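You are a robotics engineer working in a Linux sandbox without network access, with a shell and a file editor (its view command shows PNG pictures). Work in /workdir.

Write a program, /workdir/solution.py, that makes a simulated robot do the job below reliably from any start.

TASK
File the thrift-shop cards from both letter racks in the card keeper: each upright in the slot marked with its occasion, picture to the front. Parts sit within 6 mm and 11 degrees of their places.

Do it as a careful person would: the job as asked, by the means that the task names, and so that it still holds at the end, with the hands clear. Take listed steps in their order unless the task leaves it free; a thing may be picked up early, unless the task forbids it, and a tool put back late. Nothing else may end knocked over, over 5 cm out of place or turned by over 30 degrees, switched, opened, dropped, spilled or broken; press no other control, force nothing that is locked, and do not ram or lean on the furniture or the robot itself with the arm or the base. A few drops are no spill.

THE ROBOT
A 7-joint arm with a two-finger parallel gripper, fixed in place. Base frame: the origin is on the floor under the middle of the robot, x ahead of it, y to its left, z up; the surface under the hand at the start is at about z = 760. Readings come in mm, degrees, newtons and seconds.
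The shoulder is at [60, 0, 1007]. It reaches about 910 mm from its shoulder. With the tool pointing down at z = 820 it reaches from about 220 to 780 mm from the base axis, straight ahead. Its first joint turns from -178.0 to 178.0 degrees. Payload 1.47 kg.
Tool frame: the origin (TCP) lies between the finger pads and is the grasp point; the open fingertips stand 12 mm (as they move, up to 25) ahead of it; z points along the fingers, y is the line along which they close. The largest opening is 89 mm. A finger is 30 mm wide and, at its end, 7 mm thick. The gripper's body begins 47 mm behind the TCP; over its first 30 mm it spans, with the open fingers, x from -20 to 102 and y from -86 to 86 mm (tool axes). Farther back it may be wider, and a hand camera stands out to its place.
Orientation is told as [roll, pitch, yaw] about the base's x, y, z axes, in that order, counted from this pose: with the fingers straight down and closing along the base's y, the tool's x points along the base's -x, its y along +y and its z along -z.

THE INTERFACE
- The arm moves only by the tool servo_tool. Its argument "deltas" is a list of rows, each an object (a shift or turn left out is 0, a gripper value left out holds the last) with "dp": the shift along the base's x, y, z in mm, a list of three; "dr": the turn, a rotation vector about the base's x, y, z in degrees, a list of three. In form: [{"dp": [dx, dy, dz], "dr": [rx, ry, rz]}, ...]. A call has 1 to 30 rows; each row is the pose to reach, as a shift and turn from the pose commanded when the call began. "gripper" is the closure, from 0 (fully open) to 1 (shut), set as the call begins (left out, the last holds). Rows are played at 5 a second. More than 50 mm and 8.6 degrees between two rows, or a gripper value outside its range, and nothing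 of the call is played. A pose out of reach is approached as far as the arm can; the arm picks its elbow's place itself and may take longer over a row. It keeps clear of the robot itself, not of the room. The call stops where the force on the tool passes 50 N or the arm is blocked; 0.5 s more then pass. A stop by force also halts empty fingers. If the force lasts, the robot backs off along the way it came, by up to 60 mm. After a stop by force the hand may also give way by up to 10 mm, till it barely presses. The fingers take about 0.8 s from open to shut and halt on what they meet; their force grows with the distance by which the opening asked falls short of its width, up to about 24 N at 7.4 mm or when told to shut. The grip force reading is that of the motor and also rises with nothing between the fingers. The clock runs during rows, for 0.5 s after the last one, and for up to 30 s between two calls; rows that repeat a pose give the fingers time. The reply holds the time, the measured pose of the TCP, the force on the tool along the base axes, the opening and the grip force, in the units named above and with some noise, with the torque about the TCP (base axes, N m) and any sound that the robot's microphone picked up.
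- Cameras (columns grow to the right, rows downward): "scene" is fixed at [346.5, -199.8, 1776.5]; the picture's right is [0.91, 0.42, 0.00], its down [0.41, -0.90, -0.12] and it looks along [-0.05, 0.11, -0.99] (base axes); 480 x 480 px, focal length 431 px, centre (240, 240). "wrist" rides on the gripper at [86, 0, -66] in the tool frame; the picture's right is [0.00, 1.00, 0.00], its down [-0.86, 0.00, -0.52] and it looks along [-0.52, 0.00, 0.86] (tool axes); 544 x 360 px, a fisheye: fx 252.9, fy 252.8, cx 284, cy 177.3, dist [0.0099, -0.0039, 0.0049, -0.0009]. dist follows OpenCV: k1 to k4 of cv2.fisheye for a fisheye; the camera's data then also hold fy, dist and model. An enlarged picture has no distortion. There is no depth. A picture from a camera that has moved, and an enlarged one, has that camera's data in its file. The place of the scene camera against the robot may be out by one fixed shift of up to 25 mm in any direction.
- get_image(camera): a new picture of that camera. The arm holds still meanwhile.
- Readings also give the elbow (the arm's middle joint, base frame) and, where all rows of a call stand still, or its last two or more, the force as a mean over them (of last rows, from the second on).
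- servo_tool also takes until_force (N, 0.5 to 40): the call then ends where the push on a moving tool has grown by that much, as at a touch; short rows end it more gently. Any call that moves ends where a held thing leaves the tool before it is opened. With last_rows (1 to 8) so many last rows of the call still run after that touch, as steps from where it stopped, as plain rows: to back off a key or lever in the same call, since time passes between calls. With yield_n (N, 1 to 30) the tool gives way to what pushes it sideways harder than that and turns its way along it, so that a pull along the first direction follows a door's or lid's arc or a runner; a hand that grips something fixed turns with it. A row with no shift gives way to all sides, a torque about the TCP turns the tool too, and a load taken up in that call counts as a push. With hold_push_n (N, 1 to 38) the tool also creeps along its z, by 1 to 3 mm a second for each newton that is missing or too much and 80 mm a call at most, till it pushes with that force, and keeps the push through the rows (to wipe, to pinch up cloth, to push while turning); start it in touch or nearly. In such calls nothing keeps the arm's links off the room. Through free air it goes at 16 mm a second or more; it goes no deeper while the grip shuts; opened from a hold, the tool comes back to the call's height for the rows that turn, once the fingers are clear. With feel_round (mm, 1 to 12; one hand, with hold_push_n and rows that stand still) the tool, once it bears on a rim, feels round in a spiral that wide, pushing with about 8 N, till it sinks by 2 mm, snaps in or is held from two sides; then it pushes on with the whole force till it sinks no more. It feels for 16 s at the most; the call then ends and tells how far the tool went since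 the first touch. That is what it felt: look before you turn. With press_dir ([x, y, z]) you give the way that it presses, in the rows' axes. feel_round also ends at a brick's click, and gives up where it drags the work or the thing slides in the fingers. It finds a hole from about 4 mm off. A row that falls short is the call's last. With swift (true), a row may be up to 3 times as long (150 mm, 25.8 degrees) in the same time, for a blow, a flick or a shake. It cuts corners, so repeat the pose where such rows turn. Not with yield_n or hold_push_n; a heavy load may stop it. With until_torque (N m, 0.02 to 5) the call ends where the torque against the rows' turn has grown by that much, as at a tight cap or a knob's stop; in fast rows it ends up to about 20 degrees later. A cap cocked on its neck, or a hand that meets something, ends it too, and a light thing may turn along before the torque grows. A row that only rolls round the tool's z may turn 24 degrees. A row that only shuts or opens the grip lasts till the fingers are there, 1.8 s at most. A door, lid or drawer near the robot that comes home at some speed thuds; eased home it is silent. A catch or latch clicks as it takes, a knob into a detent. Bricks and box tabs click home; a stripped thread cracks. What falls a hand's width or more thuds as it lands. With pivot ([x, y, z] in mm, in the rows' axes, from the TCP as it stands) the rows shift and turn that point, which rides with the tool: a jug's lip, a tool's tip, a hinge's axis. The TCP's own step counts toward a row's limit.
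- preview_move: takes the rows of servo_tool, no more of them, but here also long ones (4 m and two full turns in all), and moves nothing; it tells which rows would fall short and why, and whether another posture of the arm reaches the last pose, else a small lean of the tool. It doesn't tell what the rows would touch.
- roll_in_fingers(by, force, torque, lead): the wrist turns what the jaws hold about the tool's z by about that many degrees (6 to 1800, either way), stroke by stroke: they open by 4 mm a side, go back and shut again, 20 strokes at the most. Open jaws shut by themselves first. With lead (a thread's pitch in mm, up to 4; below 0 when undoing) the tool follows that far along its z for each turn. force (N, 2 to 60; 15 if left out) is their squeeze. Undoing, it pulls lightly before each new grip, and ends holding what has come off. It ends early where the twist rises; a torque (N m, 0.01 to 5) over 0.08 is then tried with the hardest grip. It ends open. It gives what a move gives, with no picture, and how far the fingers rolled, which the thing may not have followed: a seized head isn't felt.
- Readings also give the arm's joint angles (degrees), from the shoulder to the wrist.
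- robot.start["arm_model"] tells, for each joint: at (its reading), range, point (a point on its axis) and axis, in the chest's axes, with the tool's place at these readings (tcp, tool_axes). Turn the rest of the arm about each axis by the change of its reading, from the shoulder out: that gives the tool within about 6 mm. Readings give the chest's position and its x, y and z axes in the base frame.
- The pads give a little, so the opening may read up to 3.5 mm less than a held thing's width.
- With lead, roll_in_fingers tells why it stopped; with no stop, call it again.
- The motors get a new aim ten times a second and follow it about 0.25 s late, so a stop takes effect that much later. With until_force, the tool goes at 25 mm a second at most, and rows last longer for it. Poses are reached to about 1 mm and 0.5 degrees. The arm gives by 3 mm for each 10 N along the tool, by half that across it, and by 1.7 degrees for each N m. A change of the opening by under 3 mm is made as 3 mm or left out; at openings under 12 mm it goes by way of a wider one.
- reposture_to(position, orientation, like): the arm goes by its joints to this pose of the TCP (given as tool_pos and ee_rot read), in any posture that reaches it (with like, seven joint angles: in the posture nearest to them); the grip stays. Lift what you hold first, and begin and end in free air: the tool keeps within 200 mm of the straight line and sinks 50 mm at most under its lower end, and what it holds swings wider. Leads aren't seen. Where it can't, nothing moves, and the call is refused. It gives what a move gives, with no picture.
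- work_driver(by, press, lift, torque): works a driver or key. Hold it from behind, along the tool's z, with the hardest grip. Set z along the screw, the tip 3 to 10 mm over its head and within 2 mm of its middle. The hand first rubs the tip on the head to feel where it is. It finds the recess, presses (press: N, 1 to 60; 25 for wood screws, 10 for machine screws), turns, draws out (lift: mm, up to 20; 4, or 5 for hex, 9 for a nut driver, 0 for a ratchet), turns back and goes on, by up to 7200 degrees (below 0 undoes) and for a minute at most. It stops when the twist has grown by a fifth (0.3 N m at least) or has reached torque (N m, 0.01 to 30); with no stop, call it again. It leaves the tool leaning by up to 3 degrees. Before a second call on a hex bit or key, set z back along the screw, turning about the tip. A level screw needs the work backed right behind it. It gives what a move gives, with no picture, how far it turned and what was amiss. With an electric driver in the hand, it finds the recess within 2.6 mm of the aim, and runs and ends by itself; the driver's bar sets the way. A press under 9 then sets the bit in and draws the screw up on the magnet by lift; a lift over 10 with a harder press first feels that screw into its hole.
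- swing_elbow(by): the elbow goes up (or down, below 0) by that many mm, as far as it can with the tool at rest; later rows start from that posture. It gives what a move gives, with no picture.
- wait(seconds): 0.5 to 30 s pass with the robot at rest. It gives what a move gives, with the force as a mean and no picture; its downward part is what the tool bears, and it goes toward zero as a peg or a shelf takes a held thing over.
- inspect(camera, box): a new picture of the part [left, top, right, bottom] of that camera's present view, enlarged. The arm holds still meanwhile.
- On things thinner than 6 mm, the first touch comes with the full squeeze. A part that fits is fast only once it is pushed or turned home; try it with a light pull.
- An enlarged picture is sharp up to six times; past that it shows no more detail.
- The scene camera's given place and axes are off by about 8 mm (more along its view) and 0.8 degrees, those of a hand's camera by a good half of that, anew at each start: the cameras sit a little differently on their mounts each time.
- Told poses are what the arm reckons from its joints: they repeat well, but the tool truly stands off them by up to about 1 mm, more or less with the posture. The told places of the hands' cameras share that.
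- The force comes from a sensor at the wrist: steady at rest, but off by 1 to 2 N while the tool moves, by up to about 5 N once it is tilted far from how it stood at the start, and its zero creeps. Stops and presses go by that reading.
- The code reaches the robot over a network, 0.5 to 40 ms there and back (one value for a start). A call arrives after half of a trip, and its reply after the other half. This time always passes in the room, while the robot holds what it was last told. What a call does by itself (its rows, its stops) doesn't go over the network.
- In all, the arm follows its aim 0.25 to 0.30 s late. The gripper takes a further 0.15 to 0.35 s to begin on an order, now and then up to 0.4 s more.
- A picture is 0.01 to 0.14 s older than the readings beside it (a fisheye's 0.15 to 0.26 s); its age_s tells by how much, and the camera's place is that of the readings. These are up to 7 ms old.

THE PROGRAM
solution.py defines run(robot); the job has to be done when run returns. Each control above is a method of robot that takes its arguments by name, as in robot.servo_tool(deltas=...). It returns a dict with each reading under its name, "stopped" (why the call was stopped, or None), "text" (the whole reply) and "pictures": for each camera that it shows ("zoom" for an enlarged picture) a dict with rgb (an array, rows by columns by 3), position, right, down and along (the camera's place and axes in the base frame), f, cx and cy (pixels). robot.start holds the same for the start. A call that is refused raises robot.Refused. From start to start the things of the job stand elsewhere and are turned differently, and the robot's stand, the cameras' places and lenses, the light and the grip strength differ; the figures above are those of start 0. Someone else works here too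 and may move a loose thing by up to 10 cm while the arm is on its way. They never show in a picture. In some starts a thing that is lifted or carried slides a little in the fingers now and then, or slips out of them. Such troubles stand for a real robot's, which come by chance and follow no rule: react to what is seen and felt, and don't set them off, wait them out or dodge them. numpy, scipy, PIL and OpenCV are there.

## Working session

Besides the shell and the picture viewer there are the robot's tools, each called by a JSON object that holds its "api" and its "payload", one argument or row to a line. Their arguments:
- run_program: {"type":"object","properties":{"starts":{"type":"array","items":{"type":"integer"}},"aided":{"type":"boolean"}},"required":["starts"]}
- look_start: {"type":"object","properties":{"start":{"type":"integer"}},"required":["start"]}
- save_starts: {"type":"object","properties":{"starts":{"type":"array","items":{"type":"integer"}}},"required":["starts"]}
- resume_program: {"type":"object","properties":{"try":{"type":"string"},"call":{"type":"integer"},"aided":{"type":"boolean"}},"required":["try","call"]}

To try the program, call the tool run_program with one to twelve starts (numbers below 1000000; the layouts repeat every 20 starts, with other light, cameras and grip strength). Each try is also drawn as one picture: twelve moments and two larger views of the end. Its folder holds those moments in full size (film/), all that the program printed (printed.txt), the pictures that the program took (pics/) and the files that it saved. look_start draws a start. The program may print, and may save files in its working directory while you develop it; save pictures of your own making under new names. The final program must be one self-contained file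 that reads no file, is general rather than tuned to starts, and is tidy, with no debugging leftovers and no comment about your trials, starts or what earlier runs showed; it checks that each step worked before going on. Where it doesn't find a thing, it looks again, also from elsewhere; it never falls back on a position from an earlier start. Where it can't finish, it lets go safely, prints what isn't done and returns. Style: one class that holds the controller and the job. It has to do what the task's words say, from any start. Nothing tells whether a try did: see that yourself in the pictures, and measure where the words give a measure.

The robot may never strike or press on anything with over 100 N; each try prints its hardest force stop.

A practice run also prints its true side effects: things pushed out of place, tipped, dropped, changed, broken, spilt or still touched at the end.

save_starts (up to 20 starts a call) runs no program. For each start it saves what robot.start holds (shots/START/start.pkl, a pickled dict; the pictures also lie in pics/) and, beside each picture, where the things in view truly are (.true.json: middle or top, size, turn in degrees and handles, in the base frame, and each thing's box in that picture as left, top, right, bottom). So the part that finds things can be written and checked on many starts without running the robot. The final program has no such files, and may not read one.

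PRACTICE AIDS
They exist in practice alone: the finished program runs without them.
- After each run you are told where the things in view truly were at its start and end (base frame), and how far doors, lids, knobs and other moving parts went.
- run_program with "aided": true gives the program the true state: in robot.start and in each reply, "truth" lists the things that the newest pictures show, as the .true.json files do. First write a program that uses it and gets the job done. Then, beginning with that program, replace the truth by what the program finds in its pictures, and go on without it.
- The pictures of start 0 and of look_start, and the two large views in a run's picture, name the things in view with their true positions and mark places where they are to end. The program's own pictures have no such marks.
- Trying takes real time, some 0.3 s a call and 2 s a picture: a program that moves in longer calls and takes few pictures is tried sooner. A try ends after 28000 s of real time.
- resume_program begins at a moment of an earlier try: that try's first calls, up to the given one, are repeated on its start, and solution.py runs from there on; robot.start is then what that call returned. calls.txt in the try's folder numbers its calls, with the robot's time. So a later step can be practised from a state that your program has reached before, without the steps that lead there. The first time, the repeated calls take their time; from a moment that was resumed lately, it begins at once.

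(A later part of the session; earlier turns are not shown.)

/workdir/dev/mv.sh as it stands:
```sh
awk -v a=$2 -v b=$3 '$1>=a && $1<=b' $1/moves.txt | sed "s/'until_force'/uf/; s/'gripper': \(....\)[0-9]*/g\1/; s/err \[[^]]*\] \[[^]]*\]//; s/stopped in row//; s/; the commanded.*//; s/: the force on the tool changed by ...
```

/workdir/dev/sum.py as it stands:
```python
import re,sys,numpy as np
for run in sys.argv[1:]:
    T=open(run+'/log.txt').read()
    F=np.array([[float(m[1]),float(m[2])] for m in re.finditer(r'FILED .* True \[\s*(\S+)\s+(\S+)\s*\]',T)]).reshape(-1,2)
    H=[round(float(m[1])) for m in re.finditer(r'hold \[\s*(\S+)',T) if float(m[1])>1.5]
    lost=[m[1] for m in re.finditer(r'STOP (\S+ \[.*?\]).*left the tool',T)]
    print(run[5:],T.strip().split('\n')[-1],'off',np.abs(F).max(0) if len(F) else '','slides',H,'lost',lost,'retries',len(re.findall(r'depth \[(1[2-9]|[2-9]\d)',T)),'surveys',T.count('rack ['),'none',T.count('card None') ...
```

{"api": "run_program", "payload": {
  "starts": [312,313,314,315,316,317,318,319,302,310],
  "aided": true
}}

```text
start 312: the program ran to its end; ended at 699 s after 473 calls; force stops 0; side effects: none; picture: runs/036_start312/film.png
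truly, at the start (base frame, mm): small halloween card middle [279.0, 507.0, 829.0], turned -37.0 degrees; small thank-you card middle [297.0, 531.0, 835.0], turned -37.0 degrees; small new home card middle [315.0, 555.0, 841.0], turned -37.0 degrees; small christmas card middle [333.0, 579.0, 847.0], turned -37.0 degrees; small new baby card middle [351.0, 603.0, 853.0], turned -37.0 degrees; small valentine card middle [369.0, 627.0, 859.0], turned -37.0 degrees; small wedding card middle [620.0, 126.0, 829.0], turned -50.0 degrees; small good luck card middle [642.0, 145.0, 835.0], turned -50.0 degrees; small birthday card middle [665.0, 165.0, 841.0], turned -50.0 degrees; small easter card middle [688.0, 184.0, 847.0], turned -50.0 degrees; small get-well card middle [711.0, 203.0, 853.0], turned -50.0 degrees; card keeper middle [509.0, 382.0, 776.0], turned -45.0 degrees
truly, at the end (base frame, mm): small halloween card middle [516.0, 315.0, 831.0], turned -45.0 degrees; small thank-you card middle [463.0, 410.0, 831.0], turned -45.0 degrees; small new home card middle [579.0, 378.0, 831.0], turned -45.0 degrees; small christmas card middle [420.0, 368.0, 831.0], turned -45.0 degrees; small new baby card middle [522.0, 471.0, 831.0], turned -45.0 degrees; small valentine card middle [536.0, 337.0, 831.0], turned -45.0 degrees; small wedding card middle [506.0, 452.0, 831.0], turned -45.0 degrees; small good luck card middle [558.0, 357.0, 831.0], turned -45.0 degrees; small birthday card middle [441.0, 388.0, 831.0], turned -45.0 degrees; small easter card middle [495.0, 293.0, 831.0], turned -45.0 degrees; small get-well card middle [483.0, 432.0, 831.0], turned -45.0 degrees; card keeper middle [509.0, 382.0, 776.0], turned -45.0 degrees; long letter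 rack middle [320.0, 562.0, 789.0], turned -37.0 degrees; white coffee mug middle [584.0, 720.0, 820.0], turned -38.0 degrees; short letter rack middle [660.0, 160.0, 786.0], turned -50.0 degrees; red coaster middle [572.0, 735.0, 762.0], turned -45.0 degrees
truly, parts that move: front leaf of the bethlehem card turns from 0 (shut) to 180 (open) degrees: -0 at the start, -0 to -0 on the way, -0 at the end; front leaf of the gold-bordered star card turns from 0 (shut) to 180 (open) degrees: -0 at the start, -0 to -0 on the way, -0 at the end; front leaf of the navy silent night card turns from 0 (shut) to 180 (open) degrees: -0 at the start, -0 to -0 on the way, -0 at the end; journal cover turns from 0 (shut) to 192 (open) degrees: -0 at the start, -0 to -0 on the way, -0 at the end; front leaf of the blue best-wishes card turns from 0 (shut) to 180 (open) degrees: -0 at the start, -0 to -0 on the way, -0 at the end
All cards are filed.

start 313: the program ran to its end; ended at 692 s after 440 calls; force stops 0; side effects: none; picture: runs/036_start313/film.png
truly, at the start (base frame, mm): small halloween card middle [143.0, 436.0, 829.0], turned -20.0 degrees; small thank-you card middle [153.0, 464.0, 835.0], turned -20.0 degrees; small new home card middle [164.0, 492.0, 841.0], turned -20.0 degrees; small christmas card middle [174.0, 520.0, 847.0], turned -20.0 degrees; small new baby card middle [184.0, 548.0, 853.0], turned -20.0 degrees; small valentine card middle [195.0, 577.0, 859.0], turned -20.0 degrees; small wedding card middle [510.0, 89.0, 829.0], turned -51.0 degrees; small good luck card middle [533.0, 108.0, 835.0], turned -51.0 degrees; small birthday card middle [556.0, 126.0, 841.0], turned -51.0 degrees; small easter card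 middle [580.0, 145.0, 847.0], turned -51.0 degrees; small get-well card middle [603.0, 164.0, 853.0], turned -51.0 degrees; long letter rack middle [167.0, 501.0, 789.0], turned -20.0 degrees; card keeper middle [403.0, 347.0, 776.0], turned -45.0 degrees
truly, at the end (base frame, mm): small halloween card middle [409.0, 279.0, 831.0], turned -45.0 degrees; small thank-you card middle [356.0, 375.0, 831.0], turned -45.0 degrees; small new home card middle [473.0, 343.0, 831.0], turned -45.0 degrees; small christmas card middle [314.0, 333.0, 831.0], turned -45.0 degrees; small new baby card middle [420.0, 439.0, 831.0], turned -45.0 degrees; small valentine card middle [431.0, 300.0, 831.0], turned -45.0 degrees; small wedding card middle [399.0, 418.0, 831.0], turned -45.0 degrees; small good luck card middle [452.0, 321.0, 831.0], turned -45.0 degrees; small birthday card middle [335.0, 353.0, 831.0], turned -45.0 degrees; small easter card middle [389.0, 258.0, 831.0], turned -45.0 degrees; small get-well card middle [378.0, 396.0, 831.0], turned -45.0 degrees; card keeper middle [403.0, 347.0, 776.0], turned -45.0 degrees; short letter rack middle [551.0, 122.0, 786.0], turned -51.0 degrees; front leaf of the bethlehem card middle [708.0, 441.0, 772.0], turned to -0.0 degrees (shut 0.0, open 180.0); front leaf of the gold-bordered star card middle [684.0, 498.0, 768.0], turned to -0.0 degrees (shut 0.0, open 180.0); front leaf of the navy silent night card middle [696.0, 510.0, 769.0], turned to -0.0 degrees (shut 0.0, open 180.0)
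truly, parts that move: front leaf of the bethlehem card turns from 0 (shut) to 180 (open) degrees: -0 at the start, -0 to -0 on the way, -0 at the end; front leaf of the gold-bordered star card turns from 0 (shut) to 180 (open) degrees: -0 at the start, -0 to -0 on the way, -0 at the end; front leaf of the navy silent night card turns from 0 (shut) to 180 (open) degrees: -0 at the start, -0 to -0 on the way, -0 at the end; journal cover turns from 0 (shut) to 192 (open) degrees: -0 at the start, -0 to -0 on the way, -0 at the end; front leaf of the blue best-wishes card turns from 0 (shut) to 180 (open) degrees: -0 at the start, -0 to -0 on the way, -0 at the end
All cards are filed.

start 314: the program ran to its end; ended at 656 s after 412 calls; force stops 0; side effects: none; picture: runs/036_start314/film.png
truly, at the start (base frame, mm): small halloween card middle [380.0, 139.0, 829.0], turned -96.0 degrees; small thank-you card middle [410.0, 136.0, 835.0], turned -96.0 degrees; small new home card middle [440.0, 133.0, 841.0], turned -96.0 degrees; small christmas card middle [470.0, 130.0, 847.0], turned -96.0 degrees; small new baby card middle [499.0, 127.0, 853.0], turned -96.0 degrees; small valentine card middle [529.0, 124.0, 859.0], turned -96.0 degrees; small wedding card middle [415.0, -400.0, 829.0], turned -93.0 degrees; small good luck card middle [445.0, -402.0, 835.0], turned -93.0 degrees; small birthday card middle [475.0, -403.0, 841.0], turned -93.0 degrees; small easter card middle [505.0, -405.0, 847.0], turned -93.0 degrees; small get-well card middle [535.0, -406.0, 853.0], turned -93.0 degrees; card keeper middle [480.0, -140.0, 776.0], turned -90.0 degrees; long letter rack middle [449.0, 132.0, 789.0], turned -96.0 degrees
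truly, at the end (base frame, mm): small halloween card middle [437.0, -192.0, 831.0], turned -90.0 degrees; small thank-you card middle [467.0, -87.0, 831.0], turned -90.0 degrees; small new home card middle [527.0, -192.0, 831.0], turned -90.0 degrees; small christmas card middle [407.0, -88.0, 831.0], turned -90.0 degrees; small new baby card middle [557.0, -87.0, 831.0], turned -90.0 degrees; small valentine card middle [467.0, -193.0, 831.0], turned -90.0 degrees; small wedding card middle [527.0, -88.0, 831.0], turned -90.0 degrees; small good luck card middle [497.0, -193.0, 831.0], turned -90.0 degrees; small birthday card middle [437.0, -87.0, 831.0], turned -90.0 degrees; small easter card middle [407.0, -193.0, 831.0], turned -90.0 degrees; small get-well card middle [497.0, -87.0, 831.0], turned -90.0 degrees; card keeper middle [480.0, -140.0, 776.0], turned -90.0 degrees; long letter rack middle [449.0, 132.0, 789.0], turned -96.0 degrees; white coffee mug middle [772.0, 45.0, 820.0], turned -83.0 degrees; short letter rack middle [467.0, -403.0, 786.0], turned -92.0 degrees; red coaster middle [775.0, 64.0, 762.0], turned -90.0 degrees
truly, parts that move: front leaf of the bethlehem card turns from 0 (shut) to 180 (open) degrees: -0 at the start, -0 to -0 on the way, -0 at the end; front leaf of the gold-bordered star card turns from 0 (shut) to 180 (open) degrees: -0 at the start, -0 to -0 on the way, -0 at the end; front leaf of the navy silent night card turns from 0 (shut) to 180 (open) degrees: -0 at the start, -0 to -0 on the way, -0 at the end; journal cover turns from 0 (shut) to 192 (open) degrees: -0 at the start, -0 to -0 on the way, -0 at the end; front leaf of the blue best-wishes card turns from 0 (shut) to 180 (open) degrees: -0 at the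 start, -0 to -0 on the way, -0 at the end
All cards are filed.

start 315: the program ran to its end; ended at 661 s after 429 calls; force stops 0; side effects: none; picture: runs/036_start315/film.png
truly, at the start (base frame, mm): small halloween card middle [303.0, 268.0, 829.0], turned -74.0 degrees; small thank-you card middle [332.0, 276.0, 835.0], turned -74.0 degrees; small new home card middle [361.0, 285.0, 841.0], turned -74.0 degrees; small christmas card middle [390.0, 293.0, 847.0], turned -74.0 degrees; small new baby card middle [419.0, 301.0, 853.0], turned -74.0 degrees; small valentine card middle [447.0, 310.0, 859.0], turned -74.0 degrees; small wedding card middle [365.0, -250.0, 829.0], turned -87.0 degrees; small good luck card middle [395.0, -248.0, 835.0], turned -87.0 degrees; small birthday card middle [425.0, -247.0, 841.0], turned -87.0 degrees; small easter card middle [455.0, -245.0, 847.0], turned -87.0 degrees; small get-well card middle [485.0, -243.0, 853.0], turned -87.0 degrees; short letter rack middle [419.0, -247.0, 786.0], turned -87.0 degrees; card keeper middle [430.0, 10.0, 776.0], turned -90.0 degrees
truly, at the end (base frame, mm): small halloween card middle [386.0, -41.0, 831.0], turned -90.0 degrees; small thank-you card middle [417.0, 65.0, 831.0], turned -90.0 degrees; small new home card middle [471.0, -42.0, 831.0], turned -90.0 degrees; small christmas card middle [357.0, 65.0, 831.0], turned -90.0 degrees; small new baby card middle [507.0, 65.0, 831.0], turned -90.0 degrees; small valentine card middle [417.0, -42.0, 831.0], turned -91.0 degrees; small wedding card middle [478.0, 64.0, 831.0], turned -90.0 degrees; small good luck card middle [446.0, -42.0, 831.0], turned -90.0 degrees; small birthday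 card middle [387.0, 64.0, 831.0], turned -90.0 degrees; small easter card middle [356.0, -41.0, 831.0], turned -90.0 degrees; small get-well card middle [447.0, 64.0, 831.0], turned -90.0 degrees; card keeper middle [430.0, 10.0, 776.0], turned -90.0 degrees; short letter rack middle [416.0, -247.0, 786.0], turned -88.0 degrees; front leaf of the bethlehem card middle [712.0, -139.0, 772.0], turned to -0.0 degrees (shut 0.0, open 180.0); front leaf of the gold-bordered star card middle [735.0, -82.0, 768.0], turned to -0.0 degrees (shut 0.0, open 180.0); front leaf of the navy silent night card middle [753.0, -82.0, 769.0], turned to -0.0 degrees (shut 0.0, open 180.0)
truly, parts that move: front leaf of the gold-bordered star card turns from 0 (shut) to 180 (open) degrees: -0 at the start, -0 to -0 on the way, -0 at the end; front leaf of the bethlehem card turns from 0 (shut) to 180 (open) degrees: -0 at the start, -0 to -0 on the way, -0 at the end; front leaf of the navy silent night card turns from 0 (shut) to 180 (open) degrees: -0 at the start, -0 to -0 on the way, -0 at the end; journal cover turns from 0 (shut) to 192 (open) degrees: -0 at the start, -0 to -0 on the way, -0 at the end; front leaf of the blue best-wishes card turns from 0 (shut) to 180 (open) degrees: -0 at the start, -0 to -0 on the way, -0 at the end
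All cards are filed.

start 316: the program ran to its end; ended at 656 s after 423 calls; force stops 0; side effects: none; picture: runs/036_start316/film.png
truly, at the start (base frame, mm): small halloween card middle [184.0, 581.0, 829.0], turned -50.0 degrees; small thank-you card middle [207.0, 600.0, 835.0], turned -50.0 degrees; small new home card middle [230.0, 619.0, 841.0], turned -50.0 degrees; small christmas card middle [253.0, 639.0, 847.0], turned -50.0 degrees; small new baby card middle [276.0, 658.0, 853.0], turned -50.0 degrees; small valentine card middle [299.0, 677.0, 859.0], turned -50.0 degrees; small wedding card middle [567.0, 219.0, 829.0], turned -45.0 degrees; small good luck card middle [588.0, 240.0, 835.0], turned -45.0 degrees; small birthday card middle [609.0, 261.0, 841.0], turned -45.0 degrees; small easter card middle [630.0, 283.0, 847.0], turned -45.0 degrees; small get-well card middle [651.0, 304.0, 853.0], turned -45.0 degrees; card keeper middle [438.0, 453.0, 776.0], turned -45.0 degrees; long letter rack middle [237.0, 625.0, 789.0], turned -50.0 degrees; short letter rack middle [605.0, 257.0, 786.0], turned -45.0 degrees
truly, at the end (base frame, mm): small halloween card middle [445.0, 385.0, 831.0], turned -45.0 degrees; small thank-you card middle [391.0, 480.0, 831.0], turned -45.0 degrees; small new home card middle [508.0, 449.0, 831.0], turned -45.0 degrees; small christmas card middle [350.0, 438.0, 831.0], turned -45.0 degrees; small new baby card middle [456.0, 543.0, 831.0], turned -45.0 degrees; small valentine card middle [467.0, 406.0, 831.0], turned -45.0 degrees; small wedding card middle [433.0, 522.0, 831.0], turned -45.0 degrees; small good luck card middle [488.0, 427.0, 831.0], turned -45.0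 degrees; small birthday card middle [370.0, 458.0, 831.0], turned -45.0 degrees; small easter card middle [422.0, 365.0, 831.0], turned -45.0 degrees; small get-well card middle [413.0, 502.0, 831.0], turned -45.0 degrees; card keeper middle [438.0, 453.0, 776.0], turned -45.0 degrees; short letter rack middle [605.0, 257.0, 786.0], turned -44.0 degrees; front leaf of the bethlehem card middle [743.0, 547.0, 772.0], turned to -0.0 degrees (shut 0.0, open 180.0); long letter rack middle [237.0, 625.0, 789.0], turned -50.0 degrees; front leaf of the gold-bordered star card middle [719.0, 604.0, 768.0], turned to -0.0 degrees (shut 0.0, open 180.0)
truly, parts that move: front leaf of the bethlehem card turns from 0 (shut) to 180 (open) degrees: -0 at the start, -0 to -0 on the way, -0 at the end; front leaf of the gold-bordered star card turns from 0 (shut) to 180 (open) degrees: -0 at the start, -0 to -0 on the way, -0 at the end; front leaf of the navy silent night card turns from 0 (shut) to 180 (open) degrees: -0 at the start, -0 to -0 on the way, -0 at the end; journal cover turns from 0 (shut) to 192 (open) degrees: -0 at the start, -0 to -0 on the way, -0 at the end; front leaf of the blue best-wishes card turns from 0 (shut) to 180 (open) degrees: -0 at the start, -0 to -0 on the way, -0 at the end
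All cards are filed.

start 317: the program ran to its end; ended at 665 s after 423 calls; force stops 0; side effects: none; picture: runs/036_start317/film.png
truly, at the start (base frame, mm): small halloween card middle [221.0, 449.0, 829.0], turned -51.0 degrees; small thank-you card middle [244.0, 468.0, 835.0], turned -51.0 degrees; small new home card middle [267.0, 487.0, 841.0], turned -51.0 degrees; small christmas card middle [291.0, 506.0, 847.0], turned -51.0 degrees; small new baby card middle [314.0, 524.0, 853.0], turned -51.0 degrees; small valentine card middle [337.0, 543.0, 859.0], turned -51.0 degrees; small wedding card middle [636.0, 62.0, 829.0], turned -45.0 degrees; small good luck card middle [657.0, 83.0, 835.0], turned -45.0 degrees; small birthday card middle [678.0, 105.0, 841.0], turned -45.0 degrees; small easter card middle [700.0, 126.0, 847.0], turned -45.0 degrees; small get-well card middle [721.0, 147.0, 853.0], turned -45.0 degrees; long letter rack middle [275.0, 493.0, 789.0], turned -51.0 degrees
truly, at the end (base frame, mm): small halloween card middle [515.0, 244.0, 831.0], turned -45.0 degrees; small thank-you card middle [462.0, 339.0, 831.0], turned -45.0 degrees; small new home card middle [578.0, 308.0, 831.0], turned -45.0 degrees; small christmas card middle [420.0, 297.0, 831.0], turned -45.0 degrees; small new baby card middle [526.0, 403.0, 831.0], turned -45.0 degrees; small valentine card middle [536.0, 265.0, 831.0], turned -45.0 degrees; small wedding card middle [505.0, 381.0, 831.0], turned -45.0 degrees; small good luck card middle [558.0, 286.0, 831.0], turned -45.0 degrees; small birthday card middle [441.0, 318.0, 831.0], turned -45.0 degrees; small easter card middle [494.0, 223.0, 831.0], turned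 -45.0 degrees; small get-well card middle [483.0, 360.0, 831.0], turned -45.0 degrees; card keeper middle [509.0, 311.0, 776.0], turned -45.0 degrees; long letter rack middle [274.0, 492.0, 789.0], turned -51.0 degrees; white coffee mug middle [584.0, 649.0, 820.0], turned -38.0 degrees; short letter rack middle [674.0, 100.0, 786.0], turned -45.0 degrees; red coaster middle [572.0, 664.0, 762.0], turned -45.0 degrees
truly, parts that move: front leaf of the bethlehem card turns from 0 (shut) to 180 (open) degrees: -0 at the start, -0 to -0 on the way, -0 at the end; front leaf of the gold-bordered star card turns from 0 (shut) to 180 (open) degrees: -0 at the start, -0 to -0 on the way, -0 at the end; front leaf of the navy silent night card turns from 0 (shut) to 180 (open) degrees: -0 at the start, -0 to -0 on the way, -0 at the end; journal cover turns from 0 (shut) to 192 (open) degrees: -0 at the start, -0 to -0 on the way, -0 at the end; front leaf of the blue best-wishes card turns from 0 (shut) to 180 (open) degrees: -0 at the start, -0 to -0 on the way, -0 at the end
All cards are filed.

start 318: the program ran to its end; ended at 1244 s after 844 calls; force stops 0; side effects: none; picture: runs/036_start318/film.png
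truly, at the start (base frame, mm): small halloween card middle [123.0, 513.0, 829.0], turned -40.0 degrees; small thank-you card middle [142.0, 536.0, 835.0], turned -40.0 degrees; small new home card middle [162.0, 559.0, 841.0], turned -40.0 degrees; small christmas card middle [181.0, 582.0, 847.0], turned -40.0 degrees; small new baby card middle [200.0, 605.0, 853.0], turned -40.0 degrees; small valentine card middle [220.0, 628.0, 859.0], turned -40.0 degrees; small wedding card middle [481.0, 135.0, 829.0], turned -45.0 degrees; small good luck card middle [502.0, 156.0, 835.0], turned -45.0 degrees; small birthday card middle [524.0, 177.0, 841.0], turned -45.0 degrees; small easter card middle [545.0, 199.0, 847.0], turned -45.0 degrees; small get-well card middle [566.0, 220.0, 853.0], turned -45.0 degrees; short letter rack middle [520.0, 173.0, 786.0], turned -45.0 degrees; card keeper middle [368.0, 382.0, 776.0], turned -45.0 degrees
truly, at the end (base frame, mm): small halloween card middle [374.0, 312.0, 831.0], turned -44.0 degrees; small thank-you card middle [320.0, 406.0, 831.0], turned -44.0 degrees; small new home card middle [436.0, 377.0, 831.0], turned -44.0 degrees; small christmas card middle [278.0, 365.0, 831.0], turned -44.0 degrees; small new baby card middle [382.0, 472.0, 831.0], turned -44.0 degrees; small valentine card middle [394.0, 334.0, 831.0], turned -44.0 degrees; small wedding card middle [361.0, 450.0, 831.0], turned -44.0 degrees; small good luck card middle [415.0, 355.0, 831.0], turned -44.0 degrees; small birthday card middle [298.0, 385.0, 831.0], turned -44.0 degrees; small easter card middle [352.0, 292.0, 831.0], turned -44.0 degrees; small get-well card middle [342.0, 429.0, 831.0], turned -44.0 degrees; card keeper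 middle [366.0, 380.0, 776.0], turned -44.0 degrees; short letter rack middle [521.0, 175.0, 786.0], turned -45.0 degrees; front leaf of the bethlehem card middle [673.0, 476.0, 772.0], turned to -0.0 degrees (shut 0.0, open 180.0); front leaf of the gold-bordered star card middle [648.0, 533.0, 768.0], turned to -0.0 degrees (shut 0.0, open 180.0); long letter rack middle [168.0, 566.0, 789.0], turned -40.0 degrees
truly, parts that move: front leaf of the bethlehem card turns from 0 (shut) to 180 (open) degrees: -0 at the start, -0 to -0 on the way, -0 at the end; front leaf of the gold-bordered star card turns from 0 (shut) to 180 (open) degrees: -0 at the start, -0 to -0 on the way, -0 at the end; front leaf of the navy silent night card turns from 0 (shut) to 180 (open) degrees: -0 at the start, -0 to -0 on the way, -0 at the end; journal cover turns from 0 (shut) to 192 (open) degrees: -0 at the start, -0 to -0 on the way, -0 at the end; front leaf of the blue best-wishes card turns from 0 (shut) to 180 (open) degrees: -0 at the start, -0 to -0 on the way, -0 at the end
All cards are filed.

start 319: the program ran to its end; ended at 1186 s after 770 calls; force stops 0; side effects: none; picture: runs/036_start319/film.png
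truly, at the start (base frame, mm): small halloween card middle [142.0, 597.0, 829.0], turned -58.0 degrees; small thank-you card middle [167.0, 612.0, 835.0], turned -58.0 degrees; small new home card middle [193.0, 628.0, 841.0], turned -58.0 degrees; small christmas card middle [218.0, 644.0, 847.0], turned -58.0 degrees; small new baby card middle [244.0, 660.0, 853.0], turned -58.0 degrees; small valentine card middle [269.0, 676.0, 859.0], turned -58.0 degrees; small wedding card middle [564.0, 216.0, 829.0], turned -45.0 degrees; small good luck card middle [585.0, 237.0, 835.0], turned -45.0 degrees; small birthday card middle [606.0, 259.0, 841.0], turned -45.0 degrees; small easter card middle [627.0, 280.0, 847.0], turned -45.0 degrees; small get-well card middle [649.0, 301.0, 853.0], turned -45.0 degrees; short letter rack middle [602.0, 255.0, 786.0], turned -45.0 degrees
truly, at the end (base frame, mm): small halloween card middle [442.0, 385.0, 831.0], turned -46.0 degrees; small thank-you card middle [392.0, 481.0, 831.0], turned -46.0 degrees; small new home card middle [508.0, 447.0, 831.0], turned -46.0 degrees; small christmas card middle [345.0, 435.0, 831.0], turned -46.0 degrees; small new baby card middle [455.0, 542.0, 831.0], turned -46.0 degrees; small valentine card middle [464.0, 405.0, 831.0], turned -46.0 degrees; small wedding card middle [433.0, 523.0, 831.0], turned -46.0 degrees; small good luck card middle [481.0, 423.0, 831.0], turned -46.0 degrees; small birthday card middle [370.0, 460.0, 831.0], turned -46.0 degrees; small easter card middle [417.0, 361.0, 831.0], turned -46.0 degrees; small get-well card middle [413.0, 502.0, 831.0], turned -46.0 degrees; card keeper middle [436.0, 451.0, 776.0], turned -46.0 degrees; short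 letter rack middle [603.0, 255.0, 786.0], turned -45.0 degrees; front leaf of the bethlehem card middle [743.0, 547.0, 772.0], turned to -0.0 degrees (shut 0.0, open 180.0); front leaf of the gold-bordered star card middle [719.0, 604.0, 768.0], turned to -0.0 degrees (shut 0.0, open 180.0); front leaf of the navy silent night card middle [732.0, 616.0, 769.0], turned to -0.0 degrees (shut 0.0, open 180.0)
truly, parts that move: front leaf of the bethlehem card turns from 0 (shut) to 180 (open) degrees: -0 at the start, -0 to -0 on the way, -0 at the end; front leaf of the gold-bordered star card turns from 0 (shut) to 180 (open) degrees: -0 at the start, -0 to -0 on the way, -0 at the end; front leaf of the navy silent night card turns from 0 (shut) to 180 (open) degrees: -0 at the start, -0 to -0 on the way, -0 at the end; journal cover turns from 0 (shut) to 192 (open) degrees: -0 at the start, -0 to -0 on the way, -0 at the end; front leaf of the blue best-wishes card turns from 0 (shut) to 180 (open) degrees: -0 at the start, -0 to -0 on the way, -0 at the end; front leaf of the blue holy night card turns from 0 (shut) to 180 (open) degrees: 0.1 at the start, 0.1 to 0.1 on the way, 0.1 at the end
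All cards are filed.

start 302: the program ran to its end; ended at 712 s after 456 calls; force stops 0; side effects: none; picture: runs/036_start302/film.png
truly, at the start (base frame, mm): small halloween card middle [201.0, 593.0, 829.0], turned -56.0 degrees; small thank-you card middle [226.0, 610.0, 835.0], turned -56.0 degrees; small new home card middle [251.0, 627.0, 841.0], turned -56.0 degrees; small christmas card middle [276.0, 644.0, 847.0], turned -56.0 degrees; small new baby card middle [301.0, 660.0, 853.0], turned -56.0 degrees; small valentine card middle [326.0, 677.0, 859.0], turned -56.0 degrees; small wedding card middle [548.0, 179.0, 829.0], turned -35.0 degrees; small good luck card middle [565.0, 204.0, 835.0], turned -35.0 degrees; small birthday card middle [583.0, 228.0, 841.0], turned -35.0 degrees; small easter card middle [600.0, 253.0, 847.0], turned -35.0 degrees; small get-well card middle [617.0, 277.0, 853.0], turned -35.0 degrees; card keeper middle [438.0, 453.0, 776.0], turned -45.0 degrees
truly, at the end (base frame, mm): small halloween card middle [445.0, 386.0, 831.0], turned -45.0 degrees; small thank-you card middle [392.0, 481.0, 831.0], turned -45.0 degrees; small new home card middle [508.0, 449.0, 831.0], turned -45.0 degrees; small christmas card middle [350.0, 438.0, 831.0], turned -45.0 degrees; small new baby card middle [457.0, 543.0, 831.0], turned -45.0 degrees; small valentine card middle [468.0, 405.0, 831.0], turned -45.0 degrees; small wedding card middle [435.0, 523.0, 831.0], turned -45.0 degrees; small good luck card middle [489.0, 427.0, 831.0], turned -45.0 degrees; small birthday card middle [371.0, 459.0, 831.0], turned -45.0 degrees; small easter card middle [422.0, 365.0, 831.0], turned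 -45.0 degrees; small get-well card middle [413.0, 502.0, 831.0], turned -45.0 degrees; card keeper middle [438.0, 453.0, 776.0], turned -45.0 degrees; short letter rack middle [579.0, 224.0, 786.0], turned -35.0 degrees; long letter rack middle [259.0, 632.0, 789.0], turned -56.0 degrees; front leaf of the bethlehem card middle [743.0, 547.0, 772.0], turned to -0.0 degrees (shut 0.0, open 180.0); front leaf of the gold-bordered star card middle [719.0, 604.0, 768.0], turned to -0.0 degrees (shut 0.0, open 180.0)
truly, parts that move: front leaf of the gold-bordered star card turns from 0 (shut) to 180 (open) degrees: -0 at the start, -0 to -0 on the way, -0 at the end; front leaf of the bethlehem card turns from 0 (shut) to 180 (open) degrees: -0 at the start, -0 to -0 on the way, -0 at the end; journal cover turns from 0 (shut) to 192 (open) degrees: -0 at the start, -0 to -0 on the way, -0 at the end; front leaf of the blue best-wishes card turns from 0 (shut) to 180 (open) degrees: -0 at the start, -0 to -0 on the way, -0 at the end; third journal page turns from 0 (shut) to 178 (open) degrees: -0 at the start, -0 to -0 on the way, -0 at the end; front leaf of the navy silent night card turns from 0 (shut) to 180 (open) degrees: -0 at the start, -0 to -0 on the way, -0 at the end
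All cards are filed.

start 310: the program ran to its end; ended at 639 s after 410 calls; force stops 0; side effects: none; picture: runs/036_start310/film.png
truly, at the start (base frame, mm): small halloween card middle [155.0, 576.0, 829.0], turned -39.0 degrees; small thank-you card middle [174.0, 599.0, 835.0], turned -39.0 degrees; small new home card middle [192.0, 623.0, 841.0], turned -39.0 degrees; small christmas card middle [211.0, 646.0, 847.0], turned -39.0 degrees; small new baby card middle [230.0, 669.0, 853.0], turned -39.0 degrees; small valentine card middle [249.0, 693.0, 859.0], turned -39.0 degrees; small wedding card middle [544.0, 184.0, 829.0], turned -43.0 degrees; small good luck card middle [564.0, 206.0, 835.0], turned -43.0 degrees; small birthday card middle [584.0, 229.0, 841.0], turned -43.0 degrees; small easter card middle [605.0, 251.0, 847.0], turned -43.0 degrees; small get-well card middle [625.0, 273.0, 853.0], turned -43.0 degrees; card keeper middle [438.0, 453.0, 776.0], turned -45.0 degrees; long letter rack middle [198.0, 630.0, 789.0], turned -39.0 degrees; short letter rack middle [580.0, 224.0, 786.0], turned -43.0 degrees
truly, at the end (base frame, mm): small halloween card middle [446.0, 385.0, 831.0], turned -45.0 degrees; small thank-you card middle [392.0, 481.0, 831.0], turned -45.0 degrees; small new home card middle [509.0, 449.0, 831.0], turned -45.0 degrees; small christmas card middle [350.0, 438.0, 831.0], turned -45.0 degrees; small new baby card middle [455.0, 544.0, 831.0], turned -45.0 degrees; small valentine card middle [465.0, 408.0, 831.0], turned -45.0 degrees; small wedding card middle [435.0, 523.0, 831.0], turned -45.0 degrees; small good luck card middle [489.0, 427.0, 831.0], turned -45.0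 degrees; small birthday card middle [372.0, 459.0, 831.0], turned -45.0 degrees; small easter card middle [424.0, 365.0, 831.0], turned -45.0 degrees; small get-well card middle [414.0, 502.0, 831.0], turned -45.0 degrees; card keeper middle [438.0, 453.0, 776.0], turned -45.0 degrees; short letter rack middle [580.0, 224.0, 786.0], turned -43.0 degrees; front leaf of the bethlehem card middle [743.0, 547.0, 772.0], turned to -0.0 degrees (shut 0.0, open 180.0); front leaf of the gold-bordered star card middle [719.0, 604.0, 768.0], turned to -0.0 degrees (shut 0.0, open 180.0); front leaf of the navy silent night card middle [732.0, 615.0, 769.0], turned to -0.0 degrees (shut 0.0, open 180.0)
truly, parts that move: front leaf of the bethlehem card turns from 0 (shut) to 180 (open) degrees: -0 at the start, -0 to -0 on the way, -0 at the end; front leaf of the gold-bordered star card turns from 0 (shut) to 180 (open) degrees: -0 at the start, -0 to -0 on the way, -0 at the end; front leaf of the navy silent night card turns from 0 (shut) to 180 (open) degrees: -0 at the start, -0 to -0 on the way, -0 at the end; journal cover turns from 0 (shut) to 192 (open) degrees: -0 at the start, -0 to -0 on the way, -0 at the end; front leaf of the blue best-wishes card turns from 0 (shut) to 180 (open) degrees: -0 at the start, -0 to -0 on the way, -0 at the end
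All cards are filed.
```

```bash
cd /workdir; python3 dev/sum.py runs/036_* | cut -c1-260; ls runs/036_start315; for r in 315 318 319; do echo == $r; grep -n "STRAIGHTEN\|lean \[\|FILED\|RETRIEVE\|left the tool\|PICK" runs/036_start$r/log.txt | cut -c1-110 | awk '/lean/{l=$NF; next} {print $0, l; l=""}' | tail -45; done
```

```text
036_start302 done 11 712.4 off [2.68 2.65] slides [14, 18, 7, 7, 8, 4, 7] lost [] retries 4 surveys 3 none 0 blocked 0  grips {'22 8', '25 20'} 
036_start310 done 11 638.9 off [2.88 1.95] slides [] lost [] retries 0 surveys 3 none 0 blocked 0  grips {'22 8', '25 20'} 
036_start312 done 11 698.9 off [3.49 1.59] slides [] lost [] retries 0 surveys 3 none 0 blocked 0  grips {'22 15', '22 0'} 
036_start313 done 11 692.1 off [2.38 0.53] slides [5, 3, 3] lost [] retries 2 surveys 3 none 0 blocked 0  grips  
036_start314 done 11 656.3 off [2.  0.5] slides [2] lost [] retries 0 surveys 3 none 0 blocked 0  grips  
036_start315 done 11 661.0 off [4.  2.5] slides [17, 25] lost [] retries 0 surveys 3 none 0 blocked 0  grips  
036_start316 done 11 655.5 off [2.27 1.59] slides [5] lost [] retries 1 surveys 3 none 0 blocked 0  grips {'22 15', '22 0'} 
036_start317 done 11 664.5 off [2.17 1.59] slides [] lost [] retries 1 surveys 3 none 0 blocked 0  grips  
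036_start318 done 11 1243.7 off [5.82 1.89] slides [3, 13, 9, 7] lost ['259.4 [345.7, 407.9, 1060.1]'] retries 5 surveys 4 none 2 blocked 0  grips  
036_start319 done 11 1186.1 off [4.19 1.38] slides [20, 4] lost ['529.0 [481.2, 414.1, 1060.4]'] retries 15 surveys 4 none 1 blocked 0  grips {'22 0', '22 8'} 
calls.txt
film
film.png
log.pkl
log.txt
moves.txt
pics
printed.txt
solution.py
== 315
19:  FILED wedding True [2.  1.5] 2 [768.0, 895.0] bias None [2.3]
34:  FILED good luck True [1.  0.5] 0 [768.0, 895.0] bias None [0.33]
49:  FILED birthday True [2.  1.5] 1 [768.0, 895.0] bias None [1.5]
64:  FILED easter True [1.  1.5] 0 [768.0, 895.0] bias None [1.31]
79:  FILED get-well True [2.  1.5] 2 [768.0, 895.0] bias None [2.6]
95:  FILED halloween True [1.  1.5] 1 [768.0, 895.0] bias None [4.4]
110:  FILED thank-you True [2.  2.5] 1 [768.0, 895.0] bias None [3.7]
125:  STRAIGHTEN 449.6 [9.3]
131:  FILED new home True [-3.   0.5] 3 [768.0, 895.0] bias None [-4.49]
146:  FILED christmas True [2.  2.5] 1 [768.0, 895.0] bias None [4.3]
161:  FILED new baby True [2.  2.5] 1 [768.0, 895.0] bias None [4.3]
176:  FILED valentine True [2.  0.5] 1 [768.0, 895.0] bias None [5.29]
181:  FILED christmas True [2.  2.5] 1 [768.0, 895.0] bias None [4.3]
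186:  FILED birthday True [2.  1.5] 1 [768.0, 895.0] bias None [4.9]
191:  FILED thank-you True [2.  2.5] 1 [768.0, 895.0] bias None [4.7]
196:  FILED get-well True [2.  1.5] 2 [768.0, 895.0] bias None [5.5]
201:  FILED wedding True [3.  1.5] 2 [768.0, 895.0] bias None [5.8]
206:  FILED new baby True [2.  2.5] 1 [768.0, 895.0] bias None [4.4]
211:  FILED easter True [1.  1.5] 0 [768.0, 895.0] bias None [4.]
216:  FILED halloween True [1.  1.5] 1 [768.0, 895.0] bias None [4.3]
221:  FILED valentine True [2.  0.5] 1 [768.0, 895.0] bias None [5.4]
226:  FILED good luck True [1.  0.5] 0 [768.0, 895.0] bias None [3.]
233:  FILED new home True [-4.   0.5] 3 [768.0, 895.0] bias None [-4.49]
== 318
275:  STRAIGHTEN 1006.7 [-11.8]
281:  STRAIGHTEN 1019.9 [-11.8]
287:  FILED easter True [-5.82  0.87] 6 [768.0, 894.0] bias None [-11.8]
292:  FILED halloween True [ 1.64 -0.49] 1 [768.0, 895.0] bias None [2.9]
297:  FILED valentine True [1.36 0.4 ] 1 [768.0, 895.0] bias None [2.1]
302:  FILED good luck True [ 1.05 -0.11] 1 [768.0, 895.0] bias None [2.4]
307:  FILED new home True [1.47 0.06] 1 [768.0, 895.0] bias None [2.7]
312:  FILED christmas True [ 2.36 -0.31] 2 [768.0, 895.0] bias None [4.5]
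317:  FILED birthday True [ 1.36 -0.11] 0 [768.0, 895.0] bias None [1.1]
322:  FILED thank-you True [ 1.75 -1.35] 1 [768.0, 895.0] bias None [2.9]
327:  FILED get-well True [ 2.86 -1.89] 2 [768.0, 895.0] bias None [4.8]
332:  FILED wedding True [ 1.88 -0.28] 1 [768.0, 895.0] bias None [3.9]
337:  FILED new baby True [ 2.29 -0.1 ] 1 [768.0, 895.0] bias None [3.5]
342:  STRAIGHTEN 1073.2 [-11.58]
350:  STRAIGHTEN 1092.1 [-11.7]
356:  FILED easter True [-5.82  0.87] 6 [768.0, 894.0] bias None [-11.59]
361:  FILED halloween True [ 1.64 -0.49] 1 [768.0, 895.0] bias None [2.9]
366:  FILED valentine True [1.36 0.4 ] 1 [768.0, 895.0] bias None [2.4]
371:  FILED good luck True [ 1.05 -0.11] 1 [768.0, 895.0] bias None [2.2]
376:  FILED new home True [1.47 0.06] 1 [768.0, 895.0] bias None [3.]
381:  FILED christmas True [3.08 0.38] 2 [768.0, 895.0] bias None [4.6]
386:  FILED birthday True [ 1.36 -0.11] 0 [768.0, 895.0] bias None [0.9]
391:  FILED thank-you True [ 1.75 -1.35] 1 [768.0, 895.0] bias None [3.1]
396:  FILED get-well True [ 2.86 -1.89] 2 [768.0, 895.0] bias None [5.1]
401:  FILED wedding True [ 1.88 -0.28] 1 [768.0, 895.0] bias None [3.5]
406:  FILED new baby True [ 2.29 -0.1 ] 1 [768.0, 895.0] bias None [3.5]
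411:  STRAIGHTEN 1146.3 [-11.5]
417:  STRAIGHTEN 1159.7 [-11.7]
423:  FILED easter True [-5.82  0.87] 6 [768.0, 894.0] bias None [-11.7]
428:  FILED halloween True [ 1.64 -0.49] 1 [768.0, 895.0] bias None [3.3]
433:  FILED valentine True [1.36 0.4 ] 1 [768.0, 895.0] bias None [1.9]
438:  FILED good luck True [ 1.05 -0.11] 1 [768.0, 895.0] bias None [2.6]
443:  FILED new home True [1.47 0.06] 1 [768.0, 895.0] bias None [3.2]
448:  FILED christmas True [3.08 0.38] 2 [768.0, 895.0] bias None [4.9]
453:  FILED birthday True [ 1.36 -0.11] 0 [768.0, 895.0] bias None [0.8]
458:  FILED thank-you True [ 1.75 -1.35] 1 [768.0, 895.0] bias None [3.]
463:  FILED get-well True [ 2.86 -1.89] 3 [768.0, 895.0] bias None [5.6]
468:  FILED wedding True [ 1.88 -0.28] 1 [768.0, 895.0] bias None [3.5]
473:  FILED new baby True [ 2.29 -0.1 ] 1 [768.0, 895.0] bias None [3.6]
478:  STRAIGHTEN 1213.6 [-12.]
484:  FILED easter True [1.97 1.44] 2 [768.0, 895.0] bias None [4.1]
489:  FILED halloween True [ 1.64 -0.49] 1 [768.0, 895.0] bias None [3.2]
494:  FILED valentine True [1.36 0.4 ] 1 [768.0, 895.0] bias None [2.4]
499:  FILED good luck True [ 1.05 -0.11] 1 [768.0, 895.0] bias None [2.1]
504:  FILED new home True [1.47 0.06] 1 [768.0, 895.0] bias None [3.3]
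== 319
117:  FILED thank-you True [ 2.27 -0.17] 2 [768.0, 895.0] bias None [3.9]
132:  FILED new home True [ 2.38 -0.53] 2 [768.0, 895.0] bias None [3.1]
147:  FILED christmas True [ 2.17 -0.88] 2 [768.0, 895.0] bias None [4.1]
152:  STOP 529.0 [481.2, 414.1, 1060.4] {} stopped in row 10: the held thing left the tool; the commanded pose 
157:  FILED new baby False [-102.58 -104.12] 31 [792.0, 901.0] bias None 
210:  FILED new baby True [ 1.88 -0.24] 1 [768.0, 895.0] bias None [3.1]
211:RETRIEVE new baby True 930.8 
228:  FILED valentine True [ 3.19 -0.04] 2 [768.0, 895.0] bias None [3.3]
233:  FILED christmas True [ 4.08 -0.7 ] 4 [768.0, 895.0] bias None [7.4]
238:  FILED birthday True [ 3.78 -0.18] 3 [768.0, 895.0] bias None [5.7]
243:  FILED thank-you True [ 4.19 -0.35] 3 [768.0, 895.0] bias None [6.2]
248:  FILED get-well True [3.88 0.16] 3 [768.0, 895.0] bias None [5.7]
253:  FILED wedding True [2.86 1.38] 2 [768.0, 895.0] bias None [3.9]
258:  FILED new baby True [ 1.88 -0.24] 1 [768.0, 895.0] bias None [3.3]
263:  STRAIGHTEN 1035.3 [10.2]
269:  FILED easter True [-1.19  0.96] 1 [768.0, 895.0] bias None [-3.8]
274:  STRAIGHTEN 1051.5 [-13.]
280:  FILED halloween True [3.47 0.86] 2 [768.0, 895.0] bias None [4.1]
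285:  FILED valentine True [ 3.19 -0.04] 2 [768.0, 895.0] bias None [3.9]
290:  STRAIGHTEN 1071.2 [10.3]
296:  FILED good luck True [-2.08  1.1 ] 2 [768.0, 895.0] bias None [-5.]
301:  FILED new home True [ 4.01 -0.39] 3 [768.0, 895.0] bias None [4.4]
306:  STRAIGHTEN 1092.6 [7.7]
312:  FILED christmas True [-1.57 -0.8 ] 1 [768.0, 895.0] bias None [-4.9]
317:  FILED birthday True [ 3.78 -0.18] 3 [768.0, 895.0] bias None [6.1]
322:  FILED thank-you True [ 4.19 -0.35] 4 [768.0, 895.0] bias None [6.5]
327:  FILED get-well True [3.88 0.16] 3 [768.0, 895.0] bias None [5.5]
332:  FILED wedding True [2.86 1.38] 2 [768.0, 895.0] bias None [3.9]
337:  FILED new baby True [ 1.88 -0.24] 1 [768.0, 895.0] bias None [2.7]
342:  FILED easter True [-1.19  0.96] 1 [768.0, 895.0] bias None [-4.2]
347:  FILED halloween True [3.47 0.86] 2 [768.0, 895.0] bias None [4.2]
352:  FILED valentine True [ 3.19 -0.04] 2 [768.0, 895.0] bias None [3.7]
357:  FILED good luck True [-2.08  1.1 ] 2 [768.0, 895.0] bias None [-5.1]
362:  FILED new home True [ 4.01 -0.39] 3 [768.0, 895.0] bias None [4.7]
367:  FILED christmas True [-1.57 -0.8 ] 1 [768.0, 895.0] bias None [-5.1]
372:  FILED birthday True [ 3.78 -0.18] 3 [768.0, 895.0] bias None [5.8]
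377:  FILED thank-you True [ 4.19 -0.35] 4 [768.0, 895.0] bias None [6.7]
382:  FILED get-well True [3.88 0.16] 3 [768.0, 895.0] bias None [6.]
387:  FILED wedding True [2.86 1.38] 2 [768.0, 895.0] bias None [3.9]
392:  FILED new baby True [ 1.88 -0.24] 1 [768.0, 895.0] bias None [2.7]
397:  FILED easter True [-1.19  0.96] 1 [768.0, 895.0] bias None [-3.9]
402:  FILED halloween True [3.47 0.86] 2 [768.0, 895.0] bias None [4.3]
407:  FILED valentine True [ 3.19 -0.04] 2 [768.0, 895.0] bias None [3.7]
412:  FILED good luck True [-2.08  1.1 ] 2 [768.0, 895.0] bias None [-5.2]
417:  FILED new home True [ 4.01 -0.39] 3 [768.0, 895.0] bias None [4.6]
```

```bash
cd /workdir; bash dev/mv.sh runs/036_start318 1004 1034 | cut -c1-190; echo; bash dev/mv.sh runs/036_start318 1213 1226 | cut -c1-190; sed -n 270,288p runs/036_start318/log.txt | cut -c1-200; grep -c "depth" runs/036_start319/log.txt; grep -n "depth\|hold \|holderr\|plan\|FALLEN" runs/036_start319/log.txt | sed -n '/15[0-9]:/,$p' | cut -c1-150 | head -40
```

```text
1005.1 8 {g0.79} [285.5, 255.9, 989.4] [0.0, 0.1, 135.8]  [0.1, -0.3, 0.3] 18.1 [33.0, -26.8, 13.5, 138.0, 6.4, 68.2, 87.0] 351 None
1006.7 5 {g0.79} [352.7, 288.5, 955.1] [0.0, 0.1, 135.8]  [0.0, -0.5, 0.1] 18.1 [30.0, -10.7, 13.9, 130.1, 2.8, 60.3, 86.5] 388 None
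1008.8 4 {g1.0} [352.5, 288.4, 955.1] [0.0, 0.1, 135.8]  [0.1, -0.5, 0.2] 0.0 [30.0, -10.7, 13.9, 130.1, 2.8, 60.3, 86.5] 388 None
1009.9 3 {} [345.6, 281.6, 929.7] [0.0, 0.1, 135.8]  [0.1, -0.3, 0.1] 0.0 [30.0, -10.9, 14.1, 134.7, 3.0, 55.9, 86.4] 366 None
1012.3 12 {uf: 1.5} [346.1, 282.0, 918.4] [0.0, 0.1, 135.8]  [0.2, -0.4, 1.1] 0.0 [29.9, -9.8, 14.3, 135.6, 2.8, 53.9, 86.6] 360  9
1013.9 5 {'hold_push_n': 2.5} [356.3, 292.9, 918.8] [0.0, 0.2, 135.8]  [0.8, -1.0, 3.0] 0.0 [29.7, -6.9, 14.7, 132.7, 1.9, 54.0, 87.4] 375 None
1015.6 6 {} [355.4, 292.9, 942.8] [0.0, 0.1, 135.8]  [0.1, -0.3, 0.0] 0.0 [29.7, -8.9, 14.6, 130.5, 2.5, 58.2, 87.0] 387 None
1016.8 3 {} [356.3, 293.2, 943.5] [0.0, 0.1, 135.8]  [0.0, -0.4, 0.1] 0.0 [29.6, -8.8, 14.6, 130.2, 2.4, 58.3, 87.0] 387 None
1018.3 5 {g0.79} [285.6, 256.2, 989.4] [-0.1, -0.3, 135.7]  [0.2, -0.4, 0.2] 18.1 [31.8, -27.0, 14.4, 138.1, 7.3, 68.2, 86.2] 351 None
1019.9 5 {g0.79} [353.0, 288.7, 954.5] [-0.1, -0.3, 135.7]  [-0.1, -0.6, 0.2] 18.1 [28.7, -10.7, 15.0, 130.2, 3.5, 60.1, 85.9] 388 None
1022.0 4 {g1.0} [352.9, 288.6, 954.5] [-0.1, -0.3, 135.7]  [-0.1, -0.5, 0.0] 0.0 [28.7, -10.7, 14.9, 130.2, 3.5, 60.1, 85.9] 388 None
1023.1 3 {} [345.7, 281.8, 928.7] [-0.1, -0.3, 135.7]  [-0.2, -0.5, 0.1] 0.0 [28.8, -10.9, 15.2, 134.8, 3.8, 55.7, 85.8] 366 None
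1025.4 12 {uf: 1.5} [345.9, 282.0, 918.4] [-0.1, -0.3, 135.7]  [0.0, -0.3, 0.6] 0.0 [28.7, -9.9, 15.3, 135.7, 3.6, 53.8, 85.9] 360  9
1027.0 5 {'hold_push_n': 2.5} [356.7, 293.2, 918.7] [0.0, 0.1, 135.6]  [-0.1, -0.7, 4.2] 0.0 [28.5, -6.9, 15.9, 132.6, 2.1, 54.1, 87.4] 375 None
1028.7 6 {} [355.8, 293.0, 942.1] [0.1, 0.1, 135.6]  [-0.1, -0.2, 0.2] 0.0 [28.4, -8.8, 15.8, 130.4, 2.6, 58.1, 87.0] 387 None
1029.9 3 {} [357.0, 293.2, 944.0] [0.1, 0.1, 135.6]  [0.2, -0.4, -0.1] 0.0 [28.4, -8.7, 15.7, 130.0, 2.6, 58.5, 86.9] 387 None
1031.4 5 {g0.79} [286.0, 255.6, 990.3] [0.0, 0.0, 135.7]  [0.2, -0.2, 0.1] 18.1 [30.7, -27.1, 15.3, 137.9, 7.5, 68.6, 86.0] 351 None
1033.0 5 {g0.79} [352.1, 288.5, 954.9] [0.1, 0.0, 135.7]  [0.2, -0.4, 0.1] 18.1 [27.6, -10.8, 16.2, 130.1, 3.5, 60.3, 86.1] 388 None

1213.6 5 {g0.79} [352.9, 288.9, 955.3] [0.0, 0.0, 135.7]  [-0.3, -0.5, 0.1] 18.1 [11.0, -12.2, 31.8, 129.9, 7.3, 60.6, 82.9] 388 None
1215.7 4 {g1.0} [352.8, 288.9, 955.3] [0.0, 0.0, 135.7]  [-0.2, -0.5, 0.2] 0.0 [11.0, -12.2, 31.8, 130.0, 7.3, 60.6, 82.9] 388 None
1216.8 3 {} [345.7, 281.2, 928.9] [0.0, 0.0, 135.7]  [-0.1, -0.3, 0.2] 0.0 [11.3, -12.4, 31.9, 134.7, 7.9, 56.2, 82.5] 366 None
1219.2 12 {uf: 1.5} [346.0, 281.5, 918.4] [0.0, 0.0, 135.7]  [-0.1, -0.7, 0.7] 0.0 [11.2, -11.4, 32.2, 135.7, 7.5, 54.2, 82.9] 360  9
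1221.0 6 {'hold_push_n': 2.5} [356.5, 292.7, 918.8] [0.0, 0.1, 135.7]  [0.1, -1.0, 2.4] 0.0 [10.8, -8.0, 33.0, 132.6, 5.3, 54.2, 84.7] 375 None
1222.7 6 {} [356.5, 292.9, 942.6] [-0.1, 0.0, 135.7]  [-0.2, -0.4, 0.0] 0.0 [10.9, -10.1, 32.4, 130.3, 6.3, 58.3, 83.8] 387 None
1224.3 5 {g0.79} [285.3, 256.2, 988.5] [-0.1, 0.0, 135.7]  [0.1, -0.4, 0.1] 18.1 [15.6, -29.9, 28.2, 137.9, 14.6, 69.6, 79.6] 351 None
1225.4 3 {g0.79} [285.4, 256.4, 991.0] [-0.1, 0.0, 135.7]  [-0.1, -0.6, 0.2] 18.1 [15.6, -30.0, 28.1, 137.5, 14.5, 70.0, 79.6] 351 None
  FILED new baby True [ 2.29 -0.1 ] 1 [768.0, 895.0] bias None
    fit [-11.8   0.   -0.   -5.8] [0.13 0.76 0.69 0.73]
    title easter [0.87 0.34 0.5 ]
card easter  err [-0.24 -0.49  0.99] -0.3
    lean [-11.8]
  STRAIGHTEN 1006.7
  STOP 1012.3 [346.1, 282.0, 918.4] {'until_force': 1.5} stopped in row 9: the force on the tool changed by as much as was asked; the commanded pos
    fit [-11.8   0.4  -0.3  -6. ] [0.83 0.76 0.68 0.71]
    title easter [0.87 0.35 0.25]
card easter  err [ 0.69 -1.09  0.91] -0.6
    lean [-11.8]
  STRAIGHTEN 1019.9
  STOP 1025.4 [345.9, 282.0, 918.4] {'until_force': 1.5} stopped in row 9: the force on the tool changed by as much as was asked; the commanded pos
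    fit [-11.8   0.4  -0.   -5.6] [0.83 0.76 0.68 0.72]
    title easter [0.89 0.36 0.25]
card easter  err [ 0.23 -1.06  0.92] -0.3
    lean [-11.8]
  FILED easter True [-5.82  0.87] 6 [768.0, 894.0] bias None
    fit [ 2.9 -0.4 -0.   1. ] [-0.09  0.87  0.9   0.89]
28
```

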